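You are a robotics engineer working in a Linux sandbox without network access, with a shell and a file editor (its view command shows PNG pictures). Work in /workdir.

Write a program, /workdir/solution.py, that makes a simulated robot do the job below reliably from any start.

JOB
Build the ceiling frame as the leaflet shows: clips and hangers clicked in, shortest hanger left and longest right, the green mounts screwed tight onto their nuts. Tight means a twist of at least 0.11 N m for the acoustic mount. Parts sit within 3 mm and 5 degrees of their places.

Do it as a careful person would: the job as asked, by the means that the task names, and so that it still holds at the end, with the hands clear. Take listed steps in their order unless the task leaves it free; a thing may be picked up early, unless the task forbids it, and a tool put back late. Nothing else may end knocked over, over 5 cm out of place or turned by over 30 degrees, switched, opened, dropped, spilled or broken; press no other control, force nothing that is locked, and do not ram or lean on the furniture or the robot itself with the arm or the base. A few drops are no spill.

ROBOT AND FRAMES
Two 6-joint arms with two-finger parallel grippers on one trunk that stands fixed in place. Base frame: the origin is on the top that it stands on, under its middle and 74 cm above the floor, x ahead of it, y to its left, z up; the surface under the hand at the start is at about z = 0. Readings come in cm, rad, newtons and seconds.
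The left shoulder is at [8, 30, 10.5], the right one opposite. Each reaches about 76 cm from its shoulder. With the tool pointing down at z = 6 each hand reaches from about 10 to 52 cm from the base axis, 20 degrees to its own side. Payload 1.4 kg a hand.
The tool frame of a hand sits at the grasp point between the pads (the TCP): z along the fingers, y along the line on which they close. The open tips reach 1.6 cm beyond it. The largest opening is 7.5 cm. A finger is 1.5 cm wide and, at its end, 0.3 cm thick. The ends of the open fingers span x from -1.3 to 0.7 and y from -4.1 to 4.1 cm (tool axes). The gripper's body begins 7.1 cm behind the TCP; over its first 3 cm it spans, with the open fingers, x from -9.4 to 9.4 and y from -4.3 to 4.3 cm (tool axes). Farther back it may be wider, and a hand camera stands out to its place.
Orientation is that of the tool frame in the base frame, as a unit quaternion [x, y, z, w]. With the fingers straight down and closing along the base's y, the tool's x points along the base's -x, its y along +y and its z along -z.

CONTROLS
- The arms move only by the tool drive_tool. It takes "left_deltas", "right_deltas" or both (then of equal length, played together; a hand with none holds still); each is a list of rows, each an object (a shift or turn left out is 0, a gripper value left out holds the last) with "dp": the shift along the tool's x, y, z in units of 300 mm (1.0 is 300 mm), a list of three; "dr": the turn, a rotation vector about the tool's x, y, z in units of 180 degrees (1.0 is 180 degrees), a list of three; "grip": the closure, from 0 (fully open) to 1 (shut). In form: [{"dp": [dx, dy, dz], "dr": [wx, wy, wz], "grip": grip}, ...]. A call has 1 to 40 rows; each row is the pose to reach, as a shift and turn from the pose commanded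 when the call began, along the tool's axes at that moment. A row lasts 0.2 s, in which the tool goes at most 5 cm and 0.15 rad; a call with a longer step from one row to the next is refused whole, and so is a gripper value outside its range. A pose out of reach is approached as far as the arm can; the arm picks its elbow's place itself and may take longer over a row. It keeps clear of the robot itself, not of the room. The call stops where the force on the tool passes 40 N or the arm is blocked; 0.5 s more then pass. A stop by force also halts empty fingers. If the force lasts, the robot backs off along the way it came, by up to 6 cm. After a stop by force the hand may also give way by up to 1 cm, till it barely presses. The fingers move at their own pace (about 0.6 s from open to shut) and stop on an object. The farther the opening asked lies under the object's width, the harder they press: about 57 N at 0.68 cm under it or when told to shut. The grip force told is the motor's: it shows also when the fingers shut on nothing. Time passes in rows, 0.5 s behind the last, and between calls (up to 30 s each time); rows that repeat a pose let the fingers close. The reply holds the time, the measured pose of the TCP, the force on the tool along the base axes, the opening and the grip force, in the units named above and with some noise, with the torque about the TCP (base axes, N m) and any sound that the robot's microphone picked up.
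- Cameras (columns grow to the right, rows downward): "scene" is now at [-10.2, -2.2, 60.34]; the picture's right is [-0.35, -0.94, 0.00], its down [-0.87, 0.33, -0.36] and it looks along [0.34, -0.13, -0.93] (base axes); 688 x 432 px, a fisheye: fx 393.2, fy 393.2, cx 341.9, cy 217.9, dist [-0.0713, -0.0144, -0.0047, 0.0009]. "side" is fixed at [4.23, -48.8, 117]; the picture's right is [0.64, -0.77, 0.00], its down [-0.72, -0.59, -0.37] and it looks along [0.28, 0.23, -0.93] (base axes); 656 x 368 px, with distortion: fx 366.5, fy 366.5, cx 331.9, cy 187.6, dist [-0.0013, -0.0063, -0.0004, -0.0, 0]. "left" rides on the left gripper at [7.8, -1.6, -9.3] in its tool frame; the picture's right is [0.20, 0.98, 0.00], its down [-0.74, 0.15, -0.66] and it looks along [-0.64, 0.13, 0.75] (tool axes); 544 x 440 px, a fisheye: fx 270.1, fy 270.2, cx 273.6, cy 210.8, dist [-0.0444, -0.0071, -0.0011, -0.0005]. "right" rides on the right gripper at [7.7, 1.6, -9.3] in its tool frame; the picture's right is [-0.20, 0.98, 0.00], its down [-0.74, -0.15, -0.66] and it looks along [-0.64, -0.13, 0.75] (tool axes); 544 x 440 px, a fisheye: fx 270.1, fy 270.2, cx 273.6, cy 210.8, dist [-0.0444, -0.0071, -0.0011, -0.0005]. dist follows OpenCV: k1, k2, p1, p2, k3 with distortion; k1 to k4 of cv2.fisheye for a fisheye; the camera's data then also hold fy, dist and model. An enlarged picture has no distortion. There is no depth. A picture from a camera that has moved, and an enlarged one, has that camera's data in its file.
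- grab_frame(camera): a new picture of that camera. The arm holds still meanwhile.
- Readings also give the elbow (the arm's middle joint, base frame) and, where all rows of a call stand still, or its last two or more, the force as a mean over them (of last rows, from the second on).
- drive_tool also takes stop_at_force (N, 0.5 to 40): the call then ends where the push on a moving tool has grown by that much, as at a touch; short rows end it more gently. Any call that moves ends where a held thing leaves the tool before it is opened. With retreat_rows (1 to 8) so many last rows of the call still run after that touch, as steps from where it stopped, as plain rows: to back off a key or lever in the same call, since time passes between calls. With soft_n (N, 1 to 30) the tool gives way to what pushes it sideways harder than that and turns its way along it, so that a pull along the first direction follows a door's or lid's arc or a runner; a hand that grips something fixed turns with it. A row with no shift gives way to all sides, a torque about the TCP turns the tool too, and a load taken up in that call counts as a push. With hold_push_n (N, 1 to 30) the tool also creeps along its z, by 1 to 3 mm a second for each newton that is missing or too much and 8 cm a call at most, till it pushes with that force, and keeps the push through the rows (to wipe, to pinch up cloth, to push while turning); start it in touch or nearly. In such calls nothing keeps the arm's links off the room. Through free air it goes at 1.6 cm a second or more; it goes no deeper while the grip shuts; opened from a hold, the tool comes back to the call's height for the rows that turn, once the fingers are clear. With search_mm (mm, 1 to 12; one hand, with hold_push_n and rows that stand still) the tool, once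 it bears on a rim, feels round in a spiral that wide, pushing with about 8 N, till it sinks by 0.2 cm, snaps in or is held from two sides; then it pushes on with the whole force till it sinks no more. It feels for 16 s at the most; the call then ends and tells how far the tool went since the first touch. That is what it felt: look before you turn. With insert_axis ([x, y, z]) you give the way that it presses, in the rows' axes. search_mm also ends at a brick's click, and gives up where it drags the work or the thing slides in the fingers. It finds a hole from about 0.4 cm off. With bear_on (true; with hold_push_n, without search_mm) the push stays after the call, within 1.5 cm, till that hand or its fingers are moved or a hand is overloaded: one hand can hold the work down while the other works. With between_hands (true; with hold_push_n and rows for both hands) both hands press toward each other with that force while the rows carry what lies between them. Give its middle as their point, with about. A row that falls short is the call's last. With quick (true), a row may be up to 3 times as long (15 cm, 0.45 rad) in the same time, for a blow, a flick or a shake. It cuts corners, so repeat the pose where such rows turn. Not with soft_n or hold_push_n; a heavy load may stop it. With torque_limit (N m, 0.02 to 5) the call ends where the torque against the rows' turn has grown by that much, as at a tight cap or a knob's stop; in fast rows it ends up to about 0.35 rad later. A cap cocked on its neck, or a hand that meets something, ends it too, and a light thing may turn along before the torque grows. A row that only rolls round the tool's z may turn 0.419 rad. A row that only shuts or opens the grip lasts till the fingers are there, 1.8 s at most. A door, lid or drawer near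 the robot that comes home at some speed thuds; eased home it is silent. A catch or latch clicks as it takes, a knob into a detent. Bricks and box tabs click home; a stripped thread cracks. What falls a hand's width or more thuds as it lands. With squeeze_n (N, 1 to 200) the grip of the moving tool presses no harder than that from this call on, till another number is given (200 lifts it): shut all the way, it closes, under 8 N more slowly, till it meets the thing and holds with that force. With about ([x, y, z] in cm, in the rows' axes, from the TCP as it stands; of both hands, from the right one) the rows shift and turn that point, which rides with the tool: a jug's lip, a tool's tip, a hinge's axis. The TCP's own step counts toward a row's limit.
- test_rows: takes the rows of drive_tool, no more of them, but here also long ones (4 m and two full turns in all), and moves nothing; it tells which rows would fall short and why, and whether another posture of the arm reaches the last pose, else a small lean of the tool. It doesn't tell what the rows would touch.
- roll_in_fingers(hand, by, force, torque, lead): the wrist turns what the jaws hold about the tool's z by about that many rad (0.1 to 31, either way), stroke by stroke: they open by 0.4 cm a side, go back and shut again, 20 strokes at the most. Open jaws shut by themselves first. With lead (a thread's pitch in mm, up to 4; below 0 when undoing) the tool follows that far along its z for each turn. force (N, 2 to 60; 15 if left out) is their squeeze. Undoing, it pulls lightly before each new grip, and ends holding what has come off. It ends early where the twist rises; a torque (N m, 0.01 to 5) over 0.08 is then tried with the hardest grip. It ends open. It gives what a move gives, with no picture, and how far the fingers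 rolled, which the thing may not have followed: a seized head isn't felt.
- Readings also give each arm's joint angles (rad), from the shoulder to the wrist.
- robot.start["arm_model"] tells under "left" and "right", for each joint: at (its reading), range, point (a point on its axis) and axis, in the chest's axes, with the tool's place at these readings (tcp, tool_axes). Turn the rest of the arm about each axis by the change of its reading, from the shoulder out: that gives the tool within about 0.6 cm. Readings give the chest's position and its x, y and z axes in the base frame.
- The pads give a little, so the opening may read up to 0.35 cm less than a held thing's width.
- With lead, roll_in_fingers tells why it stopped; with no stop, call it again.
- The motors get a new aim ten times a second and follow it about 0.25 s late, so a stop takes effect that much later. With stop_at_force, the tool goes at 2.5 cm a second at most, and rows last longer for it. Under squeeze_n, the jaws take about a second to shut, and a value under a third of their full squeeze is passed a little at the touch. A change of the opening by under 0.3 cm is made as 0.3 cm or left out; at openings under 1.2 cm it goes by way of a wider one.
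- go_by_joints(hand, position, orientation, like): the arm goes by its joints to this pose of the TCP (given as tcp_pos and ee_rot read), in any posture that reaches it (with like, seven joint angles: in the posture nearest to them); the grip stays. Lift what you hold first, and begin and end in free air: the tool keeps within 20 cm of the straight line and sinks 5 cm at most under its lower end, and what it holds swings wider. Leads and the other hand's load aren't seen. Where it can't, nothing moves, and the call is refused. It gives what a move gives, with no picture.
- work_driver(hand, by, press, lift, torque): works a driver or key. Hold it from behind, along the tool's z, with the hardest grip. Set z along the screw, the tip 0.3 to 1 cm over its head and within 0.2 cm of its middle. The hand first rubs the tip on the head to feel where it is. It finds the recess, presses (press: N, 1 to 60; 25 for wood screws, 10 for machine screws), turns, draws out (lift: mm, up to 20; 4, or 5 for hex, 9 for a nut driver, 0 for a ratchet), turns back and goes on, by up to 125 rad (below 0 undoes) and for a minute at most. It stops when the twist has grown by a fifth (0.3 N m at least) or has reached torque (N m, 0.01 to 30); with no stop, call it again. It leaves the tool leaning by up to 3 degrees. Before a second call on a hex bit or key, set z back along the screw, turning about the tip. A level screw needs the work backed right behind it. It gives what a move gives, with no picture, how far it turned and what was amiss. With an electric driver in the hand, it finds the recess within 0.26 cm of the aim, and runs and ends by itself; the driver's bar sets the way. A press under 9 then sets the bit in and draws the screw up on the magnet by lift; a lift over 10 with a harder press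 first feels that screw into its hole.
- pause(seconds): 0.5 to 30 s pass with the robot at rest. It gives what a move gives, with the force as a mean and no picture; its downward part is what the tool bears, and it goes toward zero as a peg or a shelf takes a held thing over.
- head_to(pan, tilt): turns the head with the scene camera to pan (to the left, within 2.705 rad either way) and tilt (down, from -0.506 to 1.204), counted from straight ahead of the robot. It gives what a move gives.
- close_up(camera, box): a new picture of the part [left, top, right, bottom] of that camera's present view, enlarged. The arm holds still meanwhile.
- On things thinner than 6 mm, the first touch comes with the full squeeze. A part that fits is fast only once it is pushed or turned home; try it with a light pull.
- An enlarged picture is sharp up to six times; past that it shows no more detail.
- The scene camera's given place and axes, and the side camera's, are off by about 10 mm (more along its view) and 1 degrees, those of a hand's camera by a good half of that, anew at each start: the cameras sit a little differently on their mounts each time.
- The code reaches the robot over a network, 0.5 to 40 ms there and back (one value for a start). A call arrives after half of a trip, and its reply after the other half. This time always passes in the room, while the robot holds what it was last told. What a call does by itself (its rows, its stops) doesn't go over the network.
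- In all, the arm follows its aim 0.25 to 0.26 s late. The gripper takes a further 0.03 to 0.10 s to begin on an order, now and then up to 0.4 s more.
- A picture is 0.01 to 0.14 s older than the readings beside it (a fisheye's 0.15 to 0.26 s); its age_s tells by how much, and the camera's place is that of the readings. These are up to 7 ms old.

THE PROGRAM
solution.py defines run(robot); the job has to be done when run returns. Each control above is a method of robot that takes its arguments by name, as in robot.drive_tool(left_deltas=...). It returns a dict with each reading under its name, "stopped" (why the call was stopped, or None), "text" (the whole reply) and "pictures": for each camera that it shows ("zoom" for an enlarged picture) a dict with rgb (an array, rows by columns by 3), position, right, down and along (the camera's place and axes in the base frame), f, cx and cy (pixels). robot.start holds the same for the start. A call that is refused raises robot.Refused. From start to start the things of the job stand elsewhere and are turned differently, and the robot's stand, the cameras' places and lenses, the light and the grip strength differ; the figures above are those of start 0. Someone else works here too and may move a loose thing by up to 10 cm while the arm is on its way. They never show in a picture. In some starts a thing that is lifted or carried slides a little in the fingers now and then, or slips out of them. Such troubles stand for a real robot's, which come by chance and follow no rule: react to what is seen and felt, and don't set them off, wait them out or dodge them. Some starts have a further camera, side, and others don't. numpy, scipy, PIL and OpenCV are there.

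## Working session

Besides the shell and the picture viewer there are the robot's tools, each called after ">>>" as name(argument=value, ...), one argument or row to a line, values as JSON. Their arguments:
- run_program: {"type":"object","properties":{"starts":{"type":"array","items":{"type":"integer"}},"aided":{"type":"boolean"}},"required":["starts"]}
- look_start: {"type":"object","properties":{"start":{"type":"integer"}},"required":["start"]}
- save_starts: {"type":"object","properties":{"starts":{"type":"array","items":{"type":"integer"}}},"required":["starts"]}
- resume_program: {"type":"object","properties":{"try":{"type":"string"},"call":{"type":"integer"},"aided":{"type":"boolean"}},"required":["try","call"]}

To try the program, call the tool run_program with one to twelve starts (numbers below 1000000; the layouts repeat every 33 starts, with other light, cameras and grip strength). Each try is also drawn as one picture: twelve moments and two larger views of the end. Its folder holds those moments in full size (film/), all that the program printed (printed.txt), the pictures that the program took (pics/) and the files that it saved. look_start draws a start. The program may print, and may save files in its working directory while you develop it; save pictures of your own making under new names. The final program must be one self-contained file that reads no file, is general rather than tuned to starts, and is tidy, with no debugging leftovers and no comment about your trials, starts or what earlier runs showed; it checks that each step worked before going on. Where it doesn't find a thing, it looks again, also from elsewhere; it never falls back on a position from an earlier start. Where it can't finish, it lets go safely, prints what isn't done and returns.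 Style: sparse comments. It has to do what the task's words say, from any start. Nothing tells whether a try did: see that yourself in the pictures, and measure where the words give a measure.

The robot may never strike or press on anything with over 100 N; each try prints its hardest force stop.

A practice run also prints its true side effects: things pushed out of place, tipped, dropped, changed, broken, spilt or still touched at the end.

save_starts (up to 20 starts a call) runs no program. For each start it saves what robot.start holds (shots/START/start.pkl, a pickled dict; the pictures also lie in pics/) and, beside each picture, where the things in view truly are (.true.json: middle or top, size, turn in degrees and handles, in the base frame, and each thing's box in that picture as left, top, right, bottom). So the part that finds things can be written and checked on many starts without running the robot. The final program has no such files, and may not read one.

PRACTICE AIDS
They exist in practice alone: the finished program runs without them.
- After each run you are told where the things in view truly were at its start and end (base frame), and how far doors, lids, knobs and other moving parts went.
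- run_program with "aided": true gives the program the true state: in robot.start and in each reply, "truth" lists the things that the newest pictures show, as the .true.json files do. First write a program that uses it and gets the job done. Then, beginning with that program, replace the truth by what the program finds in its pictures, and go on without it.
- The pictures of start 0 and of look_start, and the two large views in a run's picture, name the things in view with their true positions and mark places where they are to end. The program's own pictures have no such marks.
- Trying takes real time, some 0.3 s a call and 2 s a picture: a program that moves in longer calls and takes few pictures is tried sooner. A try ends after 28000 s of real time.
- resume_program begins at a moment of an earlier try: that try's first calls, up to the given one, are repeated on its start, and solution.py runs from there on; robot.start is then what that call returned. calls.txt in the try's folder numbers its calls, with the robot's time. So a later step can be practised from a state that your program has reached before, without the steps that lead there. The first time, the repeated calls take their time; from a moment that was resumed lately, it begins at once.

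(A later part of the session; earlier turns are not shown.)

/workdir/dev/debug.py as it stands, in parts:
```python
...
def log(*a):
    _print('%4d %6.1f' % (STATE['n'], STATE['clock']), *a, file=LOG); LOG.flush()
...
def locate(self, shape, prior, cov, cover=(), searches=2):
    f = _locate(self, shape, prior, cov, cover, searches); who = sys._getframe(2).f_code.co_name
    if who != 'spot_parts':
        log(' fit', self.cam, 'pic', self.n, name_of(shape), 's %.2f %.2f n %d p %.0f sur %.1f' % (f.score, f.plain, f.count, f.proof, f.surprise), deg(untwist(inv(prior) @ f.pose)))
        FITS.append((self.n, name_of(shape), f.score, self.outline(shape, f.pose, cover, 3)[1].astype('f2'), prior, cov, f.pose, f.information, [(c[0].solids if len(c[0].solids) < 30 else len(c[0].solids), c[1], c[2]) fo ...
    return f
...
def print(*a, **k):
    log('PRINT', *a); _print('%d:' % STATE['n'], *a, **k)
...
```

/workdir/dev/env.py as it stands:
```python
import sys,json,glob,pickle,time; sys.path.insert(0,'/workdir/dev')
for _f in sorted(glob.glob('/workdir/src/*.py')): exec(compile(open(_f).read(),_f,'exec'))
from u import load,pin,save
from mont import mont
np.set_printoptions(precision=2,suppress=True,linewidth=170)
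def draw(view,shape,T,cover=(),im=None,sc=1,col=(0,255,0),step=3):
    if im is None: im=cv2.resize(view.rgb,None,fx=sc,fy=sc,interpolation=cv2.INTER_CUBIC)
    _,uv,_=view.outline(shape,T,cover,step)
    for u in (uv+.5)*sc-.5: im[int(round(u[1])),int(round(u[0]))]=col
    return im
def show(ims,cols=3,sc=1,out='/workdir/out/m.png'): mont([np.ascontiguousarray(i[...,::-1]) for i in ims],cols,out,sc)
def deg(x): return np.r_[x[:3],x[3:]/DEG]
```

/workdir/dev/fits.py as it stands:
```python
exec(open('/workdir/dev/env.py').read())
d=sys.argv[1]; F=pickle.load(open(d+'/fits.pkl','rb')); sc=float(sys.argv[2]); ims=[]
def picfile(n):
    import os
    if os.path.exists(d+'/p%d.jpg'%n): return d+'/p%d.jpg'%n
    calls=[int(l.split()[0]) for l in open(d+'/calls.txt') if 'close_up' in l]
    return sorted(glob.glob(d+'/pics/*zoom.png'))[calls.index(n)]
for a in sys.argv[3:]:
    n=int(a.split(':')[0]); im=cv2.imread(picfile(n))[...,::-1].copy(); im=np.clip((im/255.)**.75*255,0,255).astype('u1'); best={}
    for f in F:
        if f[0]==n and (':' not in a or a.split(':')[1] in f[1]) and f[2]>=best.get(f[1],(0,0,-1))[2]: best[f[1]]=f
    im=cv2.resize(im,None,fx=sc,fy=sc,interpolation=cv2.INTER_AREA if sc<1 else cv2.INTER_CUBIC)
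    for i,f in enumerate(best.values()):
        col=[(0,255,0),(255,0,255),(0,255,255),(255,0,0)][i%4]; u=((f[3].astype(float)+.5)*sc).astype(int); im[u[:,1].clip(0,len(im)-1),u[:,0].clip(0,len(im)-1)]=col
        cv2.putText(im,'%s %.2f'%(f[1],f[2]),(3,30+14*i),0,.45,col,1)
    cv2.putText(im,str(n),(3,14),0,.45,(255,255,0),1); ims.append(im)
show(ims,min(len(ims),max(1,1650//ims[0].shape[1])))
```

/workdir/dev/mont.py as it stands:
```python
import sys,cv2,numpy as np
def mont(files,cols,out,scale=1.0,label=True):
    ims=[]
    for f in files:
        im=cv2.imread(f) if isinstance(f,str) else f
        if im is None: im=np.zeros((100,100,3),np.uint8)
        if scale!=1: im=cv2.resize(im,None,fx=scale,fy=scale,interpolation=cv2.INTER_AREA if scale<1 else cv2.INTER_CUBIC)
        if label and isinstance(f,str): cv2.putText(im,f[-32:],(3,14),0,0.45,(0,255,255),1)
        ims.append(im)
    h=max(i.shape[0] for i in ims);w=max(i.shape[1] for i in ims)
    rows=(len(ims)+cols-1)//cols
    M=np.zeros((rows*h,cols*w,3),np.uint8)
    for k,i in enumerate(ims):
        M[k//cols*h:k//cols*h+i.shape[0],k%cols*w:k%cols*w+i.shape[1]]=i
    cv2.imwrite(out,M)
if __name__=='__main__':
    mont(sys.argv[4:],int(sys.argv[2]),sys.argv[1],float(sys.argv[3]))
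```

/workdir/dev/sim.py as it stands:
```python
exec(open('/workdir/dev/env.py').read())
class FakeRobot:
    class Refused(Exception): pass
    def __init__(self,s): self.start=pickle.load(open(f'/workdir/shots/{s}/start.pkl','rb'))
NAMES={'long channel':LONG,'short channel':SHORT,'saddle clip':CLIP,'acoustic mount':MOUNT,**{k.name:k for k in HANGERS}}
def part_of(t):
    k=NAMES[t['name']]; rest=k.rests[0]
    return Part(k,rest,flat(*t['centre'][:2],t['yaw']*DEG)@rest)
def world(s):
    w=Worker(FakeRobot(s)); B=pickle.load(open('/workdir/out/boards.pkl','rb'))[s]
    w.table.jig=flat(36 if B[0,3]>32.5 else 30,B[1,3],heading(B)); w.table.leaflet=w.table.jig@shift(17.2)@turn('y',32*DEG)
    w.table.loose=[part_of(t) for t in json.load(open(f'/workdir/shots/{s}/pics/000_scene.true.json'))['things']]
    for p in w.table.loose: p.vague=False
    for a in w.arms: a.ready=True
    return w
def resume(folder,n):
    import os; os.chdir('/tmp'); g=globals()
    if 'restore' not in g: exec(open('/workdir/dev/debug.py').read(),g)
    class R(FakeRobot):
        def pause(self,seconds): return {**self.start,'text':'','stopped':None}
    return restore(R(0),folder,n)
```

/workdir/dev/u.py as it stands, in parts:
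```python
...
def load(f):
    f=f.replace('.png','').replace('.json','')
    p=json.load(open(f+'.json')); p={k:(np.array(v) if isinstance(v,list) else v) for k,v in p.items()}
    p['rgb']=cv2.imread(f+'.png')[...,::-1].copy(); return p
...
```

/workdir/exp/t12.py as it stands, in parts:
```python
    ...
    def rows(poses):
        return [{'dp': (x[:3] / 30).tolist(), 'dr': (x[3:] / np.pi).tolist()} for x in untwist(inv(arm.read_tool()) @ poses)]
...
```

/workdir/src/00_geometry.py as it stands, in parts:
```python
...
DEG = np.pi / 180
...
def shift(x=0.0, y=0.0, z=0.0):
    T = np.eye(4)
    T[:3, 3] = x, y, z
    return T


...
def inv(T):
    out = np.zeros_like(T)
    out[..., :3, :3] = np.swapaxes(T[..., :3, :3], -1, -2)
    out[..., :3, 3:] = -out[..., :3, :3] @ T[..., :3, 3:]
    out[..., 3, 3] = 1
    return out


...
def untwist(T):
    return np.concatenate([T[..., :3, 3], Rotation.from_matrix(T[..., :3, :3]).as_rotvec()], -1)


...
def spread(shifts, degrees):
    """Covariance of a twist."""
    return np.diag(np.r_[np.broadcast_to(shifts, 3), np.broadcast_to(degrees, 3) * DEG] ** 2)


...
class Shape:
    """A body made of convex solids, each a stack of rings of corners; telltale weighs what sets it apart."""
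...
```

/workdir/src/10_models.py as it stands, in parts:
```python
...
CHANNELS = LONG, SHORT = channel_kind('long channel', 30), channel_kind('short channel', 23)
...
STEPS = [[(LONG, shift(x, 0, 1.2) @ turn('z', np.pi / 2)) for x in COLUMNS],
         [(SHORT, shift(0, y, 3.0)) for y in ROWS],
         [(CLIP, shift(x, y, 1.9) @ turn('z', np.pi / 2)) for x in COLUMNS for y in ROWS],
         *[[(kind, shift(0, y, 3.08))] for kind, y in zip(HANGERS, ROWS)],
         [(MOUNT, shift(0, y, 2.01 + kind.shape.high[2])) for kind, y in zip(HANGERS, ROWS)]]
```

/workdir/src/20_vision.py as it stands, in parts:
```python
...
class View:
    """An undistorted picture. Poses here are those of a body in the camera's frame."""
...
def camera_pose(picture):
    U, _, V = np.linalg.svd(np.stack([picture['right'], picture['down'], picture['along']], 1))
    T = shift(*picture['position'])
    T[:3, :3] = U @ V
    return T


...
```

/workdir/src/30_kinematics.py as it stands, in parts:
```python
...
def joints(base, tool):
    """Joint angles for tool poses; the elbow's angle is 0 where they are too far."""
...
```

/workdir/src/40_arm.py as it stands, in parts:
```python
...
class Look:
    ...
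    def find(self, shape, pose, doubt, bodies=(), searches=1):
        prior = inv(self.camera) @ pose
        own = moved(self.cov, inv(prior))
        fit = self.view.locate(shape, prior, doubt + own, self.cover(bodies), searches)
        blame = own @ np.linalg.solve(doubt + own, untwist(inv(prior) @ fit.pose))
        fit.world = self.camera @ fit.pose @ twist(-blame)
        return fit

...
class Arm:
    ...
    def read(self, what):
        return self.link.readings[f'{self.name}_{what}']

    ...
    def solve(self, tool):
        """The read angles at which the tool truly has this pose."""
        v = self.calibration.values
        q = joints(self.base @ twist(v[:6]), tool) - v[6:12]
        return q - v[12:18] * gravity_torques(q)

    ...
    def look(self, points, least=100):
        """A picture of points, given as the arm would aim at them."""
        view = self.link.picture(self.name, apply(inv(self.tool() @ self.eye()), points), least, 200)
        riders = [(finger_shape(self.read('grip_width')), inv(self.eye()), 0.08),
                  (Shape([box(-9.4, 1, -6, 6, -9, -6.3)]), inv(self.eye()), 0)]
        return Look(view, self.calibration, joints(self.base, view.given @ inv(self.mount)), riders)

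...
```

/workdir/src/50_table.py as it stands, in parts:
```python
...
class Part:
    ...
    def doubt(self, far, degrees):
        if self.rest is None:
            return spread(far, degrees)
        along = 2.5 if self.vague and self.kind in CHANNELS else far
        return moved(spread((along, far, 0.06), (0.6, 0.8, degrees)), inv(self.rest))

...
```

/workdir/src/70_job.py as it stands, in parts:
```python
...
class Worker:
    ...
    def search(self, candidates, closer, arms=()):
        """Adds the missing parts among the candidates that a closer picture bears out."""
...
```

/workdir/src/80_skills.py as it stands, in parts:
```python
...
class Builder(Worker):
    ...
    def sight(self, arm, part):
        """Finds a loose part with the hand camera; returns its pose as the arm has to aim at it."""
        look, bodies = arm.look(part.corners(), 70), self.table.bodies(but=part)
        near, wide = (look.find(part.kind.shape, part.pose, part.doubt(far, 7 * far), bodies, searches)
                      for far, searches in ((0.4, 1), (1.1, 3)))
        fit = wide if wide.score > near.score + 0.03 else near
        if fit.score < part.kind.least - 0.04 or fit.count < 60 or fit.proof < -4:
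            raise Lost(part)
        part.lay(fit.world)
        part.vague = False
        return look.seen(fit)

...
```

View /workdir/out/m.png

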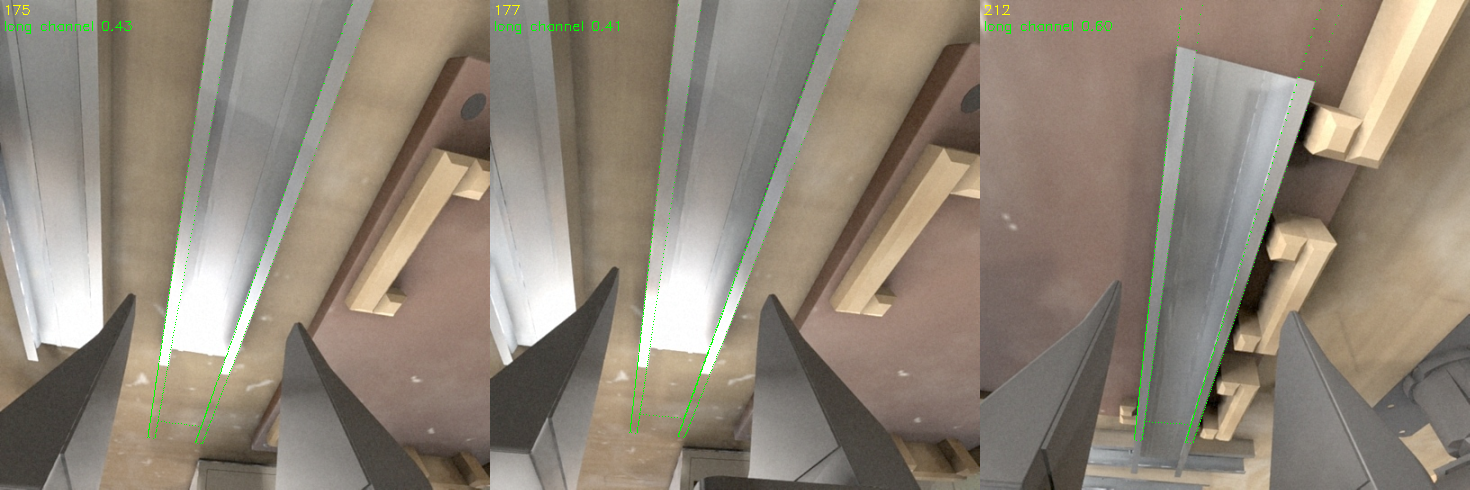

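```bash
cd /workdir; cat dev/refit.py; cat > /tmp/slide.py <<'E'
exec(open('/workdir/dev/env.py').read())
import re,os
def getview(d,n,M):
    f,c,g=M[n]; return View(dict(rgb=cv2.imread(f'{d}/p{n}.jpg')[...,::-1].copy(),f=f,cx=c[0],cy=c[1],right=g[:3,0],down=g[:3,1],along=g[:3,2],position=g[:3,3]))
for d in sys.argv[1:]:
    F=pickle.load(open(d+'/fits.pkl','rb')); M=pickle.load(open(d+'/meta.pkl','rb')); on=False; pics=[]
    for l in open(d+'/log.txt'):
        if '> pick' in l: on='channel' in l
        if 'squeeze_n' in l or '> s' in l: on=False
        m=re.search(r'fit \w+ pic (\d+) (\w+) channel',l)
        if on and m and int(m[1]) not in pics: pics.append(int(m[1]))
    for n in pics:
        fs=[f for f in F if f[0]==n]; f=max(fs,key=lambda f:f[2]); k=LONG if 'long' in f[1] else SHORT; v=getview(d,n,M)
        cover=[(Shape(s),T,sl) for s,T,sl in f[8] if not isinstance(s,int)]
        t0=time.time(); xs=np.arange(-10,10.1,2.5)
        R=[v.locate(k.shape,f[6]@shift(x),spread((1.1,.2,.2),1.0),cover,1) for x in xs]
        got=[untwist(inv(f[6])@r.pose)[0] for r in R]; o=np.argsort([-r.score for r in R]); b=o[0]; other=[i for i in o if abs(got[i]-got[b])>1][0]
        print(d[-7:],n,f[1][0],'had %.2f best %.2f at %.1f p %.0f; next %.2f at %.1f; %.1fs'%(f[2],R[b].score,got[b],R[b].proof,R[other].score,got[other],time.time()-t0), '<<<' if abs(got[b])>.7 else '')
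E
OMP_NUM_THREADS=1 python3 /tmp/slide.py runs/038_start41 runs/038_start7 runs/038_start6 | cut -c1-100
```

```text
exec(open('/workdir/dev/env.py').read())
def view_of(d,n):
    M=pickle.load(open(d+'/meta.pkl','rb'))[n]; G=M[2]
    return View(dict(rgb=cv2.imread(d+'/p%d.jpg'%n)[...,::-1].copy(),f=M[0],cx=M[1][0],cy=M[1][1],position=G[:3,3],right=G[:3,0],down=G[:3,1],along=G[:3,2]))
def fits_of(d,n,name=''):
    return [f for f in pickle.load(open(d+'/fits.pkl','rb')) if f[0]==n and name in f[1]]
def cover_of(f): return [(Shape(c[0]),c[1],c[2]) for c in f[8] or [] if not isinstance(c[0],int)]
start41 175 l had 0.43 best 0.76 at 9.0 p 7; next 0.51 at 4.9; 1.1s <<<
start41 177 l had 0.41 best 0.74 at 9.0 p 7; next 0.48 at 4.9; 1.1s <<<
start41 212 l had 0.60 best 0.65 at 6.7 p 11; next 0.61 at -2.1; 1.2s <<<
start41 214 l had 0.57 best 0.68 at 6.3 p 12; next 0.60 at -2.7; 1.2s <<<
start41 279 l had 0.60 best 0.61 at 5.6 p 1; next 0.53 at -0.7; 1.1s <<<
start41 281 l had 0.60 best 0.70 at 4.7 p 6; next 0.58 at -1.6; 1.2s <<<
start41 331 l had 0.74 best 0.74 at 0.0 p 6; next 0.58 at 7.6; 1.0s 
start41 333 l had 0.70 best 0.70 at -0.0 p 5; next 0.54 at 9.8; 1.0s 
start41 351 l had 0.75 best 0.75 at -0.0 p 6; next 0.60 at -7.7; 1.0s 
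start41 353 l had 0.70 best 0.70 at -0.0 p 5; next 0.59 at -7.4; 1.1s 
start41 377 s had 0.55 best 0.59 at -9.9 p 3; next 0.56 at -0.0; 1.2s <<<
start41 379 s had 0.57 best 0.57 at -0.0 p 27; next 0.54 at -9.8; 1.2s 
start41 406 s had 0.59 best 0.63 at 9.9 p 3; next 0.59 at 0.0; 1.1s <<<
start41 408 s had 0.57 best 0.59 at 9.9 p 3; next 0.57 at 0.0; 1.1s <<<
start41 438 s had 0.57 best 0.62 at -9.9 p 4; next 0.57 at -0.0; 1.1s <<<
start41 440 s had 0.53 best 0.57 at -9.8 p 4; next 0.55 at -0.0; 1.1s <<<
_start7 130 l had 0.71 best 0.71 at 0.0 p 6; next 0.56 at -1.3; 1.1s 
_start7 132 l had 0.73 best 0.73 at -0.0 p 6; next 0.57 at 7.4; 1.1s 
_start7 172 l had 0.68 best 0.68 at -0.0 p 7; next 0.45 at -7.5; 1.1s 
_start7 174 l had 0.66 best 0.66 at 0.0 p 6; next 0.49 at -7.8; 1.1s 
_start7 222 l had 0.66 best 0.66 at -0.0 p 6; next 0.52 at 6.0; 1.1s 
_start7 224 l had 0.64 best 0.64 at -0.0 p 7; next 0.48 at 4.9; 1.0s 
_start7 268 l had 0.75 best 0.75 at 0.0 p 6; next 0.58 at -7.2; 1.0s 
_start7 270 l had 0.76 best 0.75 at 0.0 p 7; next 0.57 at -7.5; 0.9s 
_start7 304 s had 0.68 best 0.68 at -0.0 p 28; next 0.49 at -9.8; 1.0s 
_start7 306 s had 0.63 best 0.62 at -0.0 p 30; next 0.45 at -9.8; 1.0s 
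_start7 334 s had 0.67 best 0.67 at 0.0 p 35; next 0.44 at -9.9; 1.0s 
_start7 336 s had 0.64 best 0.64 at 0.0 p 35; next 0.42 at -9.9; 1.0s 
_start7 365 s had 0.70 best 0.68 at -0.0 p 51; next 0.43 at 10.0; 1.0s 
_start7 367 s had 0.62 best 0.62 at -0.0 p 53; next 0.40 at 10.0; 0.9s 
_start6 120 l had 0.46 best 0.71 at -5.8 p 6; next 0.49 at 2.7; 1.0s <<<
_start6 122 l had 0.40 best 0.70 at -8.9 p 8; next 0.49 at -5.5; 1.0s <<<
_start6 131 l had 0.76 best 0.76 at 0.0 p 6; next 0.56 at -7.6; 1.0s 
_start6 133 l had 0.73 best 0.73 at 0.0 p 6; next 0.57 at -4.9; 1.0s 
_start6 164 l had 0.74 best 0.74 at -0.0 p 7; next 0.62 at 4.7; 1.0s 
_start6 166 l had 0.61 best 0.67 at -0.0 p 5; next 0.50 at -7.3; 1.0s 
_start6 188 s had 0.68 best 0.68 at -0.0 p 52; next 0.44 at 3.1; 0.9s 
_start6 190 s had 0.69 best 0.69 at -0.0 p 30; next 0.48 at 3.1; 0.8s 
_start6 220 s had 0.71 best 0.70 at -0.0 p 28; next 0.47 at -9.8; 0.9s 
_start6 222 s had 0.69 best 0.69 at -0.0 p 21; next 0.42 at -3.2; 0.8s 
_start6 243 s had 0.67 best 0.67 at 0.0 p 27; next 0.45 at -3.2; 0.9s 
_start6 245 s had 0.70 best 0.69 at -0.0 p 20; next 0.44 at -10.1; 0.9s 
_start6 268 s had 0.70 best 0.70 at 0.0 p 30; next 0.48 at 9.8; 1.0s 
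_start6 270 s had 0.70 best 0.69 at 0.0 p 29; next 0.47 at 9.8; 1.0s 
_start6 291 s had 0.66 best 0.66 at 0.0 p 21; next 0.49 at -3.1; 1.0s 
_start6 293 s had 0.55 best 0.57 at -9.9 p -0; next 0.55 at 0.0; 0.9s <<<
```

```bash
cd /workdir; cat > dev/ed.py <<'E'
def sub(f,a,b):
    import glob
    f=glob.glob('/workdir/src/%s*.py'%f)[0]
    s=open(f).read(); assert s.count(a)==1,(f,a,s.count(a)); open(f,'w').write(s.replace(a,b))
E
cat > dev/lg.sh <<'E'
#!/bin/bash
# lg.sh run from to [grep -v pattern] [width]
awk -v a=$2 -v b=$3 '$1>=a && $1<=b' /workdir/runs/$1/log.txt | grep -v "${4:- fit [lrs]}" | sed 's/ M \[[^]]*\]//; s/[a-z]* hand out of reach, approached as far as the arm can/OOR/; s/  */ /g' | cut -c1-${5:-170}
E
chmod +x dev/lg.sh; python3 - <<'E'
import sys; sys.path.insert(0,'/workdir/dev'); from ed import sub
sub('80','''        near, wide = (look.find(part.kind.shape, part.pose, part.doubt(far, 7 * far), bodies, searches)
                      for far, searches in ((0.4, 1), (1.1, 3)))
        fit = wide if wide.score > near.score + 0.03 else near
''','''        slides = np.linspace(-10, 10, 9) if part.kind in CHANNELS else ()
        fits = [look.find(part.kind.shape, part.pose @ shift(x), part.doubt(far, 7 * far), bodies, searches)
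                for x, far, searches in [(0, 0.4, 1), (0, 1.1, 3)] + [(x, 1.1, 1) for x in slides]]
        fit = max(fits, key=lambda fit: fit.score + 0.03 * (fit is fits[0]) + 0.01 * fit.proof * (len(slides) > 0))
''')
E
dev/lg.sh 038_start7 183 252 | head -90
```

```text
 183 288.5 . drive r 2 [42.41 2.36 5.32] F [-1.3 -0.9 -1.6] w 4.64 55.7 
 184 289.4 . drive r 2 [42.31 2.36 5.21] F [ 4.7 4.6 -0.9] w 4.64 55.7 
 185 290.3 . drive r 2 [42.15 2.29 5.45] F [-4.1 -3.3 -2.9] w 4.64 55.9 
 186 290.3 LINEUP [-0.52 0.24 1.51] [-0.08 2.73 0.19]
 187 292.0 . drive r 3 [42.61 2.09 5.73] F [6. 4.1 0.1] w 4.64 55.9 
 188 292.9 . drive r 2 [42.58 2.02 5.47] F [2.1 1.1 0.1] w 4.64 56.1 
 189 292.9 LINEUP [0.04 0.08 1.53] [ 0.13 -1.86 0.13]
 190 294.3 . drive r 2 [42.68 1.99 6.04] F [-2.6 -2.2 -2.4] w 4.64 56.3 
 191 295.2 . drive r 2 [42.6 1.92 5.41] F [-1.6 -1.8 -3.1] w 4.64 56.5 
 192 295.2 LINEUP [-0.08 0.25 1.49] [-0.4 -0.19 -0.12]
 193 296.7 . drive r 2 [42.66 1.56 5.23] F [5.7 3.9 0.3] w 4.64 56.0 
 194 297.8 . drive r 2 [42.64 1.57 5.41] F [-4.9 -4.2 -3.3] w 4.64 55.6 
 195 298.7 . drive r 2 [42.74 1.81 5.88] F [-4.2 -2.4 -3. ] w 4.64 55.4 
 196 299.6 . drive r 2 [42.65 1.63 5.35] F [ 0.8 1.7 -0.8] w 4.64 55.6 
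 197 299.6 LINEUP [-0.03 0.21 1.42] [ 0.06 0.05 -0.33]
 198 304.1 . drive r 17 [42.68 1.18 4.64] F [-5.2 -5.4 -3.3] w 4.64 55.9 
 199 305.0 . drive r 2 [42.73 1.18 4.65] F [-0.7 -0.6 1.1] w 4.64 55.9 
 200 306.0 . drive r 2 [42.77 1.13 4.59] F [-3. -2.3 1.2] w 4.64 55.5 
 201 306.9 . drive r 2 [42.73 1.17 4.6 ] F [2.3 1.6 3.8] w 4.64 55.9 
 202 307.8 . drive r 2 [42.74 1.16 4.64] F [-2.6 -1.9 -1.7] w 4.64 55.6 
 202 307.8 SEATED [ 0.04 -0.27 0.71]
 203 309.3 . drive r 5 [43.99 3.93 7.17] F [-14.4 -6.2 -6.6] w 4.64 56.5 
 203 309.3 ! trouble in fit the long channel does not go in
 203 309.3 PRINT Setback: the long channel does not go in
 204 310.4 HOP long channel right [ 43.3 -28.3 0.9] lean 16 to [ 39.7 -28.6 2.4] lean 16 w 4.7 spot cost 8.1
 204 310.4 > put_down right 
 205 311.8 . drive r 5 [43.93 2.75 8.28] F [ 3.4 3.2 -1.2] w 4.64 56.1 OOR: row 2 (row 2: joint 4 at its end (1 is at the shoulder); short by 1.0 cm and 0.0 rad)
 206 313.8 . drive r 21 [47.47 3.39 16.54] F [ 1.1 1. -2.3] w 4.64 56.2 OOR: row 3 (row 3: joint 4 at its end (1 is at the shoulder); short by 2.7 cm and 0.07 rad)
 207 315.6 . drive r 18 [46.72 -0.16 22.52] F [-2.4 -2.4 -3.9] w 4.64 56.2 OOR: row 2 (row 2: joint 4 at its end (1 is at the shoulder); short by 2.0 cm and 0.052 rad)
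 208 320.6 . drive r 19 [ 35.67 -31.44 7.59] F [-2. 0.4 -2.5] w 4.64 56.4 
 208 320.6 ! trouble in put_down the right arm falls short
 208 320.6 PRINT Setback: the right arm falls short
 209 321.6 HOP long channel right [ 43.3 -28.3 0.9] lean 16 to [16.3 -4.7 2.4] lean 16 w 4.7 spot cost 5.6
 209 321.6 > put_down right 
 210 323.7 . drive r 3 [ 37.46 -27.3 12.02] F [-1.8 -1.4 -3.6] w 4.64 55.7 
 210 323.7 PRINT INJECTED drop of long channel in follow at jig [ 1. -30. 12.]
 211 324.8 . drive r 2 [ 37.58 -27.24 12.21] F [-0.6 0.2 -0.8] w 7.49 0.1 
 213 327.9 . drive r 2 [ 37.81 -27.2 12.58] F [ 0. -0.4 -0.6] w 0.0 40.3 
 213 327.9 ! trouble in put_down the long channel is gone
 213 327.9 PRINT Setback: the long channel is gone
 214 328.9 REFIND long channel [ 39.4 -26.9 10.9]
 214 328.9 > survey 
 214 328.9 > search_by_hand 
 215 332.6 . drive r 15 [ 37.36 -26.12 17.29] F [0. 0.4 0.2] w 7.49 0.0 
 218 336.9 . drive r 3 [ 39.32 -26.78 13.66] F [-3.9 1.6 -1.6] w 7.49 0.0 
 219 336.9 KNOWN sch(33,26) mmo(50,31) mmo(59,33) mmo(60,46) sch(37,47) sch(32,35) mha(53,56) sha(33,54) ccl(29,-41) ccl(44,-47) ccl(54,-51) lha(18,48) ccl(21,-39) ccl(10
 219 336.9 TRUTH [([28.8, 2.9, 2.1], 90.0, 0), ([38.8, -27.2, 0.9], -5.0, 0), ([33.9, 25.4, 0.9], 6.0, 0), ([33.0, 34.5, 0.9], 0.0, 0), ([38.2, 46.0, 0.9], 176.0, 0)]
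 219 336.9 NOW [([32.6, 26.1, 0.9], 0), ([37.2, 46.7, 0.9], 0), ([32.0, 35.1, 0.9], 0), ([38.5, -26.5, 0.9], 0)]
 220 338.6 HOP long channel right [ 38.5 -26.5 0.9] lean 16 to [42.5 2.2 3.6] lean 16 w 4.7 PLACE cost 5.4
 220 338.6 > pick right long channel 
 221 342.0 . drive r 14 [ 36.59 -26.77 6.37] F [1.2 0.1 0. ] w 6.91 0.0 
 223 343.9 . drive r 4 [ 37.19 -26.82 4.79] F [2.2 0.1 0.1] w 6.91 0.1 
 225 345.9 . drive r 5 [ 37.65 -27.02 2.56] F [2.3 0.8 0.4] w 6.91 0.0 
 226 347.6 . drive r 2 {'squeeze_n': 200} [ 37.64 -27.05 2.46] F [0.9 0.9 0.9] w 4.64 55.8 
 227 349.3 . drive r 6 [ 37.22 -27.11 5.89] F [ 0.7 0.1 -2. ] w 4.64 56.0 
 229 350.6 HOP long channel right [ 38.2 -26.7 0.9] lean 16 to [42.5 2.2 3.6] lean 16 w 4.7 PLACE cost 5.1
 230 355.0 . drive r 17 [42.43 1.91 6.68] F [ 2.9 1.4 -1.2] w 4.64 55.9 
 232 357.5 . drive r 6 [42.76 2.06 5.29] F [-2.4 -0.3 -1.8] w 4.64 56.2 
 233 358.4 . drive r 2 [42.3 1.55 4.95] F [ 2.1 1.5 -1.5] w 4.64 55.6 
 234 359.4 . drive r 2 [42.48 1.68 5.42] F [-1.2 -0.4 -1.6] w 4.64 56.2 
 235 359.4 LINEUP [-0.14 -0.08 1.64] [-0.26 -0.52 0.04]
 236 360.8 . drive r 2 [42.77 1.86 5.68] F [-2.5 -1.1 -1.6] w 4.64 55.7 
 237 361.8 . drive r 2 [42.62 1.53 5.02] F [ 1.3 -0.4 0.1] w 4.64 55.8 
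 238 362.7 . drive r 2 [42.6 1.7 5.27] F [-1.7 -0.6 -1.8] w 4.64 56.3 
 239 362.7 LINEUP [-0.02 0.01 1.5 ] [-0.03 2.8 -0.26]
 240 364.4 . drive r 3 [42.5 1.75 5.37] F [5.7 3.8 0.4] w 4.64 55.8 
 241 364.4 LINEUP [ 0.13 -0.11 1.61] [ 0.27 -1.55 -0.2 ]
 242 365.9 . drive r 2 [42.5 1.79 5.84] F [-6. -4.8 -3.2] w 4.64 56.4 
 243 366.8 . drive r 2 [42.44 1.92 5.33] F [-3.6 -2.1 -1.8] w 4.64 55.6 
 244 366.8 LINEUP [-0.1 0.07 1.6 ] [-0.07 -0.71 0.24]
 245 371.2 . drive r 17 [42.38 2.17 4.53] F [-1.1 -1.9 -1.3] w 4.64 56.5 
 246 372.1 . drive r 2 [42.43 2.18 4.42] F [2.4 1.7 1.7] w 4.64 56.4 
 247 373.1 . drive r 2 [42.44 2.18 4.4 ] F [2.6 2.7 3.1] w 4.64 55.6 
 248 374.0 . drive r 2 [42.43 2.18 4.39] F [1. 2.4 3.4] w 4.64 55.8 
 249 374.9 . drive r 2 [42.44 2.17 4.48] F [ 1.7 1.4 -0.6] w 4.64 55.7 
 249 374.9 SEATED [-0.13 0.31 0.75]
 250 376.4 . drive r 5 [44.1 4.32 6.87] F [-10.6 -5.5 -7.3] w 4.64 56.0 
 250 376.4 ! trouble in fit the long channel does not go in
 250 376.4 PRINT Setback: the long channel does not go in
 251 377.5 HOP long channel right [ 38.2 -26.7 0.9] lean 16 to [13.3 -0.9 2.4] lean 16 w 4.7 spot cost 5.6
 251 377.5 > put_down right 
 252 378.8 . drive r 5 [43.75 4.51 6.66] F [-4.7 -1.2 -4.4] w 4.64 55.7 OOR: row 2 (row 2: joint 4 at its end (1 is at the shoulder); short by 1.1 cm and 0.0 rad)
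```

```bash
cd /workdir; sed -n '198,204p;245,251p' runs/038_start7/calls.txt | cut -c1-250; dev/lg.sh 038_start7 170 183 | head -20; dev/lg.sh 038_start7 252 300 '\. drive\| fit [lrs]' ; cat > /tmp/q.py <<'E'
exec(open('/workdir/dev/sim.py').read())
w,_=resume('038_start7',229); a=w.arms[1]; p=a.held
for al in LONG.alike:
    T=w.table.jig@STEPS[0][0][1]@al@inv(p.in_hand); print(a.solve(T),a.solve(shift(z=2.6)@T),a.solve(shift(z=4)@T))
print(a.calibration.values[:3],a.calibration.values[3:18]/DEG)
E
python3 /tmp/q.py
```

```text
198 304.1 s drive_tool
199 305.0 s drive_tool
200 306.0 s drive_tool
201 306.9 s drive_tool
202 307.8 s drive_tool
203 309.3 s drive_tool
204 310.4 s pause
245 371.2 s drive_tool
246 372.1 s drive_tool
247 373.1 s drive_tool
248 374.0 s drive_tool
249 374.9 s drive_tool
250 376.4 s drive_tool
251 377.5 s pause
 170 267.4 HOP long channel right [ 43.5 -28.9 0.9] lean 16 to [42.5 2.2 3.6] lean 16 w 4.7 PLACE cost 3.4
 170 267.4 > pick right long channel 
 171 271.0 . drive r 15 [ 41.75 -29.2 6.36] F [-0.7 0. -0.4] w 6.95 0.1 
 173 272.9 . drive r 4 [ 42.41 -29.01 4.97] F [-1. -0.8 0.6] w 6.95 0.0 
 175 274.9 . drive r 5 [ 42.62 -28.73 2.6 ] F [-3.1 -0.9 -0.5] w 6.95 0.1 
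 176 276.5 . drive r 2 {'squeeze_n': 200} [ 42.64 -28.72 2.56] F [-0.8 -0.3 0.5] w 4.64 55.5 
 177 278.2 . drive r 6 [ 42.25 -28.75 5.67] F [ 0.4 -0.1 -2.3] w 4.64 55.8 
 179 279.5 HOP long channel right [ 43.3 -28.3 0.9] lean 16 to [42.5 2.2 3.6] lean 16 w 4.7 PLACE cost 3.2
 180 284.9 . drive r 21 [42.73 2.26 6.98] F [ 0.5 -0.3 -0.7] w 4.64 56.2 
 182 287.6 . drive r 6 [42.32 2.49 5.33] F [ 0.7 0.8 -0.9] w 4.64 55.9 
 183 288.5 . drive r 2 [42.41 2.36 5.32] F [-1.3 -0.9 -1.6] w 4.64 55.7 
 262 390.0 DOWN True [-0.03 0.1 0.21]
 265 393.9 HOP long channel left [13.3 0.6 0.9] lean 8 to [42.5 4.7 3.6] lean 8 w 4.7 PLACE cost 2.9
 266 398.9 > pick left long channel 
 276 413.6 HOP long channel left [13.2 0.2 0.9] lean 8 to [42.5 4.7 3.6] lean 8 w 4.7 PLACE cost 2.8
 283 420.9 LINEUP [0.16 0.08 1.22] [-0.18 -1.1 0.05]
 288 425.1 LINEUP [-0.05 -0.05 1.47] [ 0.01 -0. -0.14]
 298 437.9 SEATED [ 0.01 -0.05 -0.09]
229: [ 0.77  1.23 -0.01  2.08  0.21  2.42] [ 0.77  1.19 -0.01  2.13  0.21  2.42] [ 0.77  1.16 -0.01  2.15  0.21  2.42]
229: [ 0.72  0.8   0.8   1.31 -0.21 -0.77] [ 0.71  0.8   0.7   1.41 -0.21 -0.77] [ 0.71  0.81  0.63  1.47 -0.21 -0.77]
229: [ 0.69  0.79 -0.1 ] [ 0.16 -0.69 -0.08 -0.19 -0.47  0.58  1.94 -0.54 -4.41  0.    0.08  0.03  0.69  1.05  0.14]
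```

```bash
cd /workdir; awk '$1>=180 && $1<=207' runs/038_start7/log.txt | grep "drive" | cut -c1-120; ls runs/038_start7/film; python3 - <<'E'
exec(open('/workdir/dev/env.py').read())
M=pickle.load(open('/workdir/runs/038_start7/meta.pkl','rb')); st=pickle.load(open('/workdir/shots/7/start.pkl','rb'))
T=shift(*st['right_tcp_pos']); T[:3,:3]=Rotation.from_quat(st['right_ee_rot']).as_matrix(); m=inv(T)@camera_pose(st['pictures']['right'])
for n in (181,186,189,192,197,231,235,239): print(n,joints(shift(6,-30),M[n][2]@inv(m)))
E
python3 dev/fits.py runs/038_start7 0.7 181 186 197
```

```text
 180  284.9  . drive r 21  [42.73  2.26  6.98] F [ 0.5 -0.3 -0.7] M [ 0.01  0.01 -0.02] w 4.64 56.2 
 182  287.6  . drive r 6  [42.32  2.49  5.33] F [ 0.7  0.8 -0.9] M [-0.03 -0.03 -0.04] w 4.64 55.9 
 183  288.5  . drive r 2  [42.41  2.36  5.32] F [-1.3 -0.9 -1.6] M [-0.03 -0.02 -0.01] w 4.64 55.7 
 184  289.4  . drive r 2  [42.31  2.36  5.21] F [ 4.7  4.6 -0.9] M [-0.04  0.02  0.  ] w 4.64 55.7 
 185  290.3  . drive r 2  [42.15  2.29  5.45] F [-4.1 -3.3 -2.9] M [ 0.02 -0.02  0.02] w 4.64 55.9 
 187  292.0  . drive r 3  [42.61  2.09  5.73] F [6.  4.1 0.1] M [-0.02  0.03  0.02] w 4.64 55.9 
 188  292.9  . drive r 2  [42.58  2.02  5.47] F [2.1 1.1 0.1] M [0.01 0.03 0.02] w 4.64 56.1 
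 190  294.3  . drive r 2  [42.68  1.99  6.04] F [-2.6 -2.2 -2.4] M [ 0.   -0.07  0.03] w 4.64 56.3 
 191  295.2  . drive r 2  [42.6   1.92  5.41] F [-1.6 -1.8 -3.1] M [ 0.02 -0.05 -0.01] w 4.64 56.5 
 193  296.7  . drive r 2  [42.66  1.56  5.23] F [5.7 3.9 0.3] M [-0.07  0.   -0.03] w 4.64 56.0 
 194  297.8  . drive r 2  [42.64  1.57  5.41] F [-4.9 -4.2 -3.3] M [ 0.01 -0.04  0.01] w 4.64 55.6 
 195  298.7  . drive r 2  [42.74  1.81  5.88] F [-4.2 -2.4 -3. ] M [-0.05 -0.02 -0.02] w 4.64 55.4 
 196  299.6  . drive r 2  [42.65  1.63  5.35] F [ 0.8  1.7 -0.8] M [0.   0.05 0.  ] w 4.64 55.6 
 198  304.1  . drive r 17  [42.68  1.18  4.64] F [-5.2 -5.4 -3.3] M [-0.01 -0.04  0.04] w 4.64 55.9 
 199  305.0  . drive r 2  [42.73  1.18  4.65] F [-0.7 -0.6  1.1] M [ 0.11 -0.02  0.11] w 4.64 55.9 
 200  306.0  . drive r 2  [42.77  1.13  4.59] F [-3.  -2.3  1.2] M [-0.06 -0.08  0.02] w 4.64 55.5 
 201  306.9  . drive r 2  [42.73  1.17  4.6 ] F [2.3 1.6 3.8] M [-0.06 -0.04  0.01] w 4.64 55.9 
 202  307.8  . drive r 2  [42.74  1.16  4.64] F [-2.6 -1.9 -1.7] M [0.07 0.02 0.03] w 4.64 55.6 
 203  309.3  . drive r 5  [43.99  3.93  7.17] F [-14.4  -6.2  -6.6] M [ 0.64 -0.59 -0.11] w 4.64 56.5 
 205  311.8  . drive r 5  [43.93  2.75  8.28] F [ 3.4  3.2 -1.2] M [ 0.24 -0.21 -0.04] w 4.64 56.1 right hand out of rea
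 206  313.8  . drive r 21  [47.47  3.39 16.54] F [ 1.1  1.  -2.3] M [ 0.32 -0.39  0.01] w 4.64 56.2 right hand out of re
 207  315.6  . drive r 18  [46.72 -0.16 22.52] F [-2.4 -2.4 -3.9] M [ 0.23 -0.36  0.03] w 4.64 56.2 right hand out of re
00_0s.png
01_35s.png
02_74s.png
03_118s.png
04_182s.png
05_255s.png
06_358s.png
07_493s.png
08_675s.png
09_794s.png
10_933s.png
11_1081s.png
181 [ 0.72  0.8   0.68  1.42 -0.19 -0.76]
186 [ 0.68  0.99  0.39  1.65 -0.31 -0.78]
189 [ 0.68  0.92  0.51  1.56 -0.29 -0.78]
192 [ 0.68  0.99  0.4   1.65 -0.3  -0.78]
197 [ 0.67  0.97  0.42  1.64 -0.31 -0.79]
231 [ 0.72  0.78  0.73  1.4  -0.19 -0.77]
235 [ 0.68  0.94  0.49  1.59 -0.3  -0.8 ]
239 [ 0.67  0.96  0.45  1.62 -0.31 -0.8 ]
```

View /workdir/out/m.png

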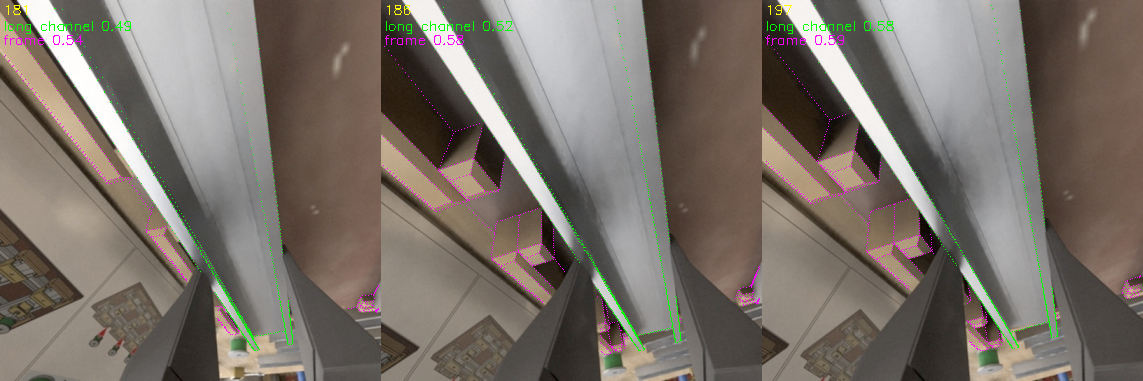

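```bash
cd /workdir; dev/lg.sh 038_start7 172 197 '\. drive'; dev/lg.sh 038_start7 226 244 '\. drive'
```

```text
 172 271.0 fit right pic 172 long channel s 0.68 0.63 n 374 p 7 sur 0.9 [-0.03 0.37 0.08 0.08 -0.19 0.02]
 172 271.0 fit right pic 172 long channel s 0.68 0.63 n 374 p 7 sur 0.5 [-0.03 0.37 0.08 0.07 -0.19 0.02]
 174 272.9 fit right pic 174 long channel s 0.66 0.62 n 503 p 6 sur 1.3 [-0.13 0.32 0.06 0.76 -0.2 0.48]
 174 272.9 fit right pic 174 long channel s 0.66 0.62 n 503 p 6 sur 1.1 [-0.14 0.32 0.06 0.76 -0.21 0.48]
 178 278.2 fit right pic 178 long channel s 0.61 0.59 n 392 p 5 sur 0.4 [ 0.04 -0. 0.07 -0.17 0.25 0.16]
 179 279.5 HOP long channel right [ 43.3 -28.3 0.9] lean 16 to [42.5 2.2 3.6] lean 16 w 4.7 PLACE cost 3.2
 179 279.5 > fit right 
 181 284.9 fit right pic 181 long channel s 0.48 0.53 n 389 p -0 sur 6.1 [-0.09 -0.22 -0.16 -8.46 0.28 -0.08]
 181 284.9 fit right pic 181 long channel s 0.49 0.51 n 332 p 1 sur 0.6 [ 0.13 -0.09 -0.1 -3.13 0.18 -0.06]
 181 284.9 fit right pic 181 frame s 0.54 0.54 n 201 p 58 sur 1.5 [-0.13 0.11 -0.01 -0.04 -0.14 0.02]
 186 290.3 fit right pic 186 long channel s 0.52 0.55 n 352 p 2 sur 2.3 [ 0.33 0.05 0.03 2.17 -0.18 0.01]
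 186 290.3 fit right pic 186 frame s 0.58 0.58 n 390 p 128 sur 1.4 [ 0.14 0.12 0.04 0.09 -0.29 -0.11]
 186 290.3 LINEUP [-0.52 0.24 1.51] [-0.08 2.73 0.19]
 189 292.9 fit right pic 189 long channel s 0.52 0.60 n 359 p 0 sur 1.5 [ 0.04 -0.05 -0.01 -1.99 -0.02 -0.02]
 189 292.9 fit right pic 189 frame s 0.60 0.60 n 353 p 122 sur 1.0 [ 0.1 0.03 -0.02 0.08 -0.22 -0.15]
 189 292.9 LINEUP [0.04 0.08 1.53] [ 0.13 -1.86 0.13]
 192 295.2 fit right pic 192 long channel s 0.55 0.59 n 356 p 2 sur 1.0 [ 0.23 -0. 0. -0.26 -0.05 0.02]
 192 295.2 fit right pic 192 frame s 0.59 0.59 n 364 p 123 sur 1.3 [ 0.18 0. -0.01 0.08 -0.1 -0.22]
 192 295.2 LINEUP [-0.08 0.25 1.49] [-0.4 -0.19 -0.12]
 197 299.6 fit right pic 197 long channel s 0.58 0.58 n 361 p 3 sur 1.1 [ 0.26 -0. 0. -0.07 -0.02 0. ]
 197 299.6 fit right pic 197 frame s 0.59 0.59 n 353 p 119 sur 1.1 [ 0.15 0.04 0.01 0.06 -0.14 -0.18]
 197 299.6 LINEUP [-0.03 0.21 1.42] [ 0.06 0.05 -0.33]
 228 349.3 fit right pic 228 long channel s 0.57 0.49 n 388 p 7 sur 0.7 [-0.13 -0.01 0.1 -0.02 -0.1 0.09]
 229 350.6 HOP long channel right [ 38.2 -26.7 0.9] lean 16 to [42.5 2.2 3.6] lean 16 w 4.7 PLACE cost 5.1
 229 350.6 > fit right 
 231 355.0 fit right pic 231 long channel s 0.44 0.52 n 419 p -1 sur 5.8 [ 0.05 0.21 -0.12 8.17 -0.09 -0.05]
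 231 355.0 fit right pic 231 long channel s 0.48 0.54 n 345 p 1 sur 1.8 [-0.6 0.19 -0.11 7.85 0.08 -0.04]
 231 355.0 fit right pic 231 frame s 0.56 0.56 n 255 p 80 sur 1.5 [-0.11 0.07 -0.09 -0.05 -0.11 -0.05]
 235 359.4 fit right pic 235 long channel s 0.54 0.58 n 367 p 2 sur 0.8 [ 0.21 0.01 -0.01 0.41 -0.22 0.01]
 235 359.4 fit right pic 235 frame s 0.59 0.59 n 373 p 125 sur 1.3 [ 0.1 -0.03 -0.04 0.11 -0.18 -0.22]
 235 359.4 LINEUP [-0.14 -0.08 1.64] [-0.26 -0.52 0.04]
 239 362.7 fit right pic 239 long channel s 0.55 0.54 n 368 p 4 sur 2.1 [-0.16 -0.05 0.02 -2.47 0.07 -0.01]
 239 362.7 fit right pic 239 frame s 0.59 0.59 n 347 p 117 sur 0.6 [ 0.02 0.07 0. 0.06 -0.1 -0.05]
 239 362.7 LINEUP [-0.02 0.01 1.5 ] [-0.03 2.8 -0.26]
 241 364.4 fit right pic 241 long channel s 0.49 0.56 n 368 p 0 sur 1.5 [ 0.14 0.04 -0.01 1.88 0.03 0.01]
 241 364.4 fit right pic 241 frame s 0.58 0.58 n 340 p 111 sur 1.5 [-0.11 0.05 -0.05 -0.12 -0.18 0.06]
 241 364.4 LINEUP [ 0.13 -0.11 1.61] [ 0.27 -1.55 -0.2 ]
 244 366.8 fit right pic 244 long channel s 0.53 0.58 n 362 p 1 sur 0.5 [ 0.1 0.01 -0.01 0.52 -0.07 0.01]
 244 366.8 fit right pic 244 frame s 0.58 0.58 n 361 p 120 sur 0.7 [ 0.02 -0.03 -0.06 0.03 -0.02 -0.1 ]
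 244 366.8 LINEUP [-0.1 0.07 1.6 ] [-0.07 -0.71 0.24]
```

```bash
cd /workdir; cat > /tmp/held.py <<'E'
import re,glob,numpy as np,collections
np.set_printoptions(precision=1,suppress=True,linewidth=170)
D=collections.defaultdict(list)
for d in sorted(glob.glob('/workdir/runs/03[48]_*')):
    held=False; last=None; rows=[]
    for l in open(d+'/log.txt'):
        if 'squeeze_n\': 200' in l and 'drive' in l: held=True; first=True
        if 'SEATED' in l or 'DOWN' in l or '> pick' in l or '> survey' in l or '> screw' in l: held=False
        m=re.search(r'fit (left|right) pic (\d+) ([a-z ]+) s ([\d.]+) [\d.]+ n (\d+) p (\S+) sur ([\d.]+) \[(.*)\]',l)
        if held and m and m[3]!='frame':
            r=(m[3],int(m[2]),float(m[4]),float(m[7]),np.array(m[8].split(),float),first)
            if rows and rows[-1][1]==r[1]:
                if r[0]==rows[-1][0] and r[2]>rows[-1][2]+.04: rows[-1]=r[:5]+(rows[-1][5],)
            else: rows.append(r); first=False
    for r in rows:
        D[r[0].split()[-1],r[5]].append(r)
        if 'channel' in r[0] and (np.abs(r[4][3:]).max()>3 or np.abs(r[4][:3]).max()>.6): print(d[-8:],r)
for k,v in sorted(D.items()):
    X=np.abs([r[4] for r in v]); X[:,:3]*=10; print(k,len(v),'score',np.percentile([r[2]*100 for r in v],[2,10,50]),'50%',np.median(X,0),'90%',np.percentile(X,90,0),'99%',np.percentile(X,99,0))
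E
python3 /tmp/held.py
```

```text
8_start1 ('short channel', 387, 0.68, 2.4, array([-0.1,  0. , -0.6, -0.1,  1.8,  0.1]), False)
_start14 ('long channel', 172, 0.65, 4.1, array([-0.3, -0.1, -0.7, -3.2,  0.7, -0.7]), False)
_start41 ('long channel', 185, 0.5, 1.6, array([ 0.1, -0.4, -0.7, -4.4, -6.1,  2.3]), False)
_start41 ('long channel', 190, 0.55, 3.9, array([ 3.1,  0.1,  0.4, -0.7,  3.8, -1.9]), False)
_start41 ('long channel', 224, 0.55, 2.6, array([-0. ,  0.1, -0.1,  3.6,  1. , -0.1]), False)
_start41 ('long channel', 231, 0.56, 4.0, array([ 0.7, -0.1,  0.4,  0.1, -6.3, -2.2]), False)
_start41 ('long channel', 236, 0.49, 3.1, array([ 0.1, -0.1,  0.5,  0.2, -4.8,  1.1]), False)
_start41 ('long channel', 240, 0.65, 4.8, array([ 0.1,  0.3, -0.6,  2. , -1.4,  1.8]), False)
_start41 ('long channel', 285, 0.43, 2.6, array([ 0.4, -0.1, -0.2,  0.1, -4.1,  2.3]), True)
_start41 ('long channel', 289, 0.52, 2.8, array([-0.5,  0.2,  0.3,  0.8,  4.4, -2.5]), False)
8_start6 ('long channel', 149, 0.64, 2.8, array([ 0.1, -0.1, -0.1, -4. ,  0. , -0. ]), False)
8_start6 ('short channel', 198, 0.69, 2.8, array([ 0.1, -0. , -0.7,  0.1, -3.2, -0.5]), False)
8_start7 ('long channel', 181, 0.48, 6.1, array([-0.1, -0.2, -0.2, -8.5,  0.3, -0.1]), False)
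8_start7 ('long channel', 231, 0.44, 5.8, array([ 0.1,  0.2, -0.1,  8.2, -0.1, -0.1]), False)
('channel', False) 149 score [48. 52. 63.] 50% [0.2 0.1 0.1 0.1 0.1 0. ] 90% [2.6 0.5 1.  2.  0.4 0.1] 99% [5.8 2.5 7.2 6.4 5.5 2.2]
('channel', True) 51 score [41. 50. 60.] 50% [0.7 0.2 0.7 0.3 0.1 0.2] 90% [2.  0.4 1.5 1.4 0.2 0.5] 99% [3.5 0.9 3.6 2.5 2.3 1.5]
('clip', False) 139 score [50. 61. 68.] 50% [0.2 0.1 0.1 0.1 0.3 0.2] 90% [0.4 0.4 0.3 0.4 0.8 0.6] 99% [0.8 1.6 1.1 4.3 1.5 1.5]
('clip', True) 62 score [51. 57. 63.] 50% [0.4 0.6 0.7 0.3 0.4 0.4] 90% [0.9 1.5 2.  0.6 1.1 0.9] 99% [3.1 3.2 4.8 2.1 1.9 1.5]
('hanger', False) 60 score [44.  47.8 53. ] 50% [0.2 0.1 0.2 0.1 0.1 0.1] 90% [0.8 0.3 0.7 0.2 0.5 0.4] 99% [1.5 0.5 1.5 0.8 1.5 0.6]
('hanger', True) 34 score [40.6 43.3 50. ] 50% [1.1 0.7 0.8 0.6 0.3 0.2] 90% [4.1 2.5 2.5 1.8 1.3 0.5] 99% [20.4  4.   3.8  6.4  7.8  1.2]
('mount', False) 68 score [48.3 51.  54.5] 50% [0.1 0.1 0.1 0.1 0.  0.2] 90% [0.2 0.2 0.2 0.2 0.1 0.5] 99% [3.6 1.9 1.8 0.2 0.7 2.1]
('mount', True) 31 score [39.4 48.  54. ] 50% [0.4 0.5 0.8 0.4 0.4 0.4] 90% [2.5 1.1 1.8 1.7 1.1 1. ] 99% [4.2 4.6 3.7 2.5 4.5 2.1]
```

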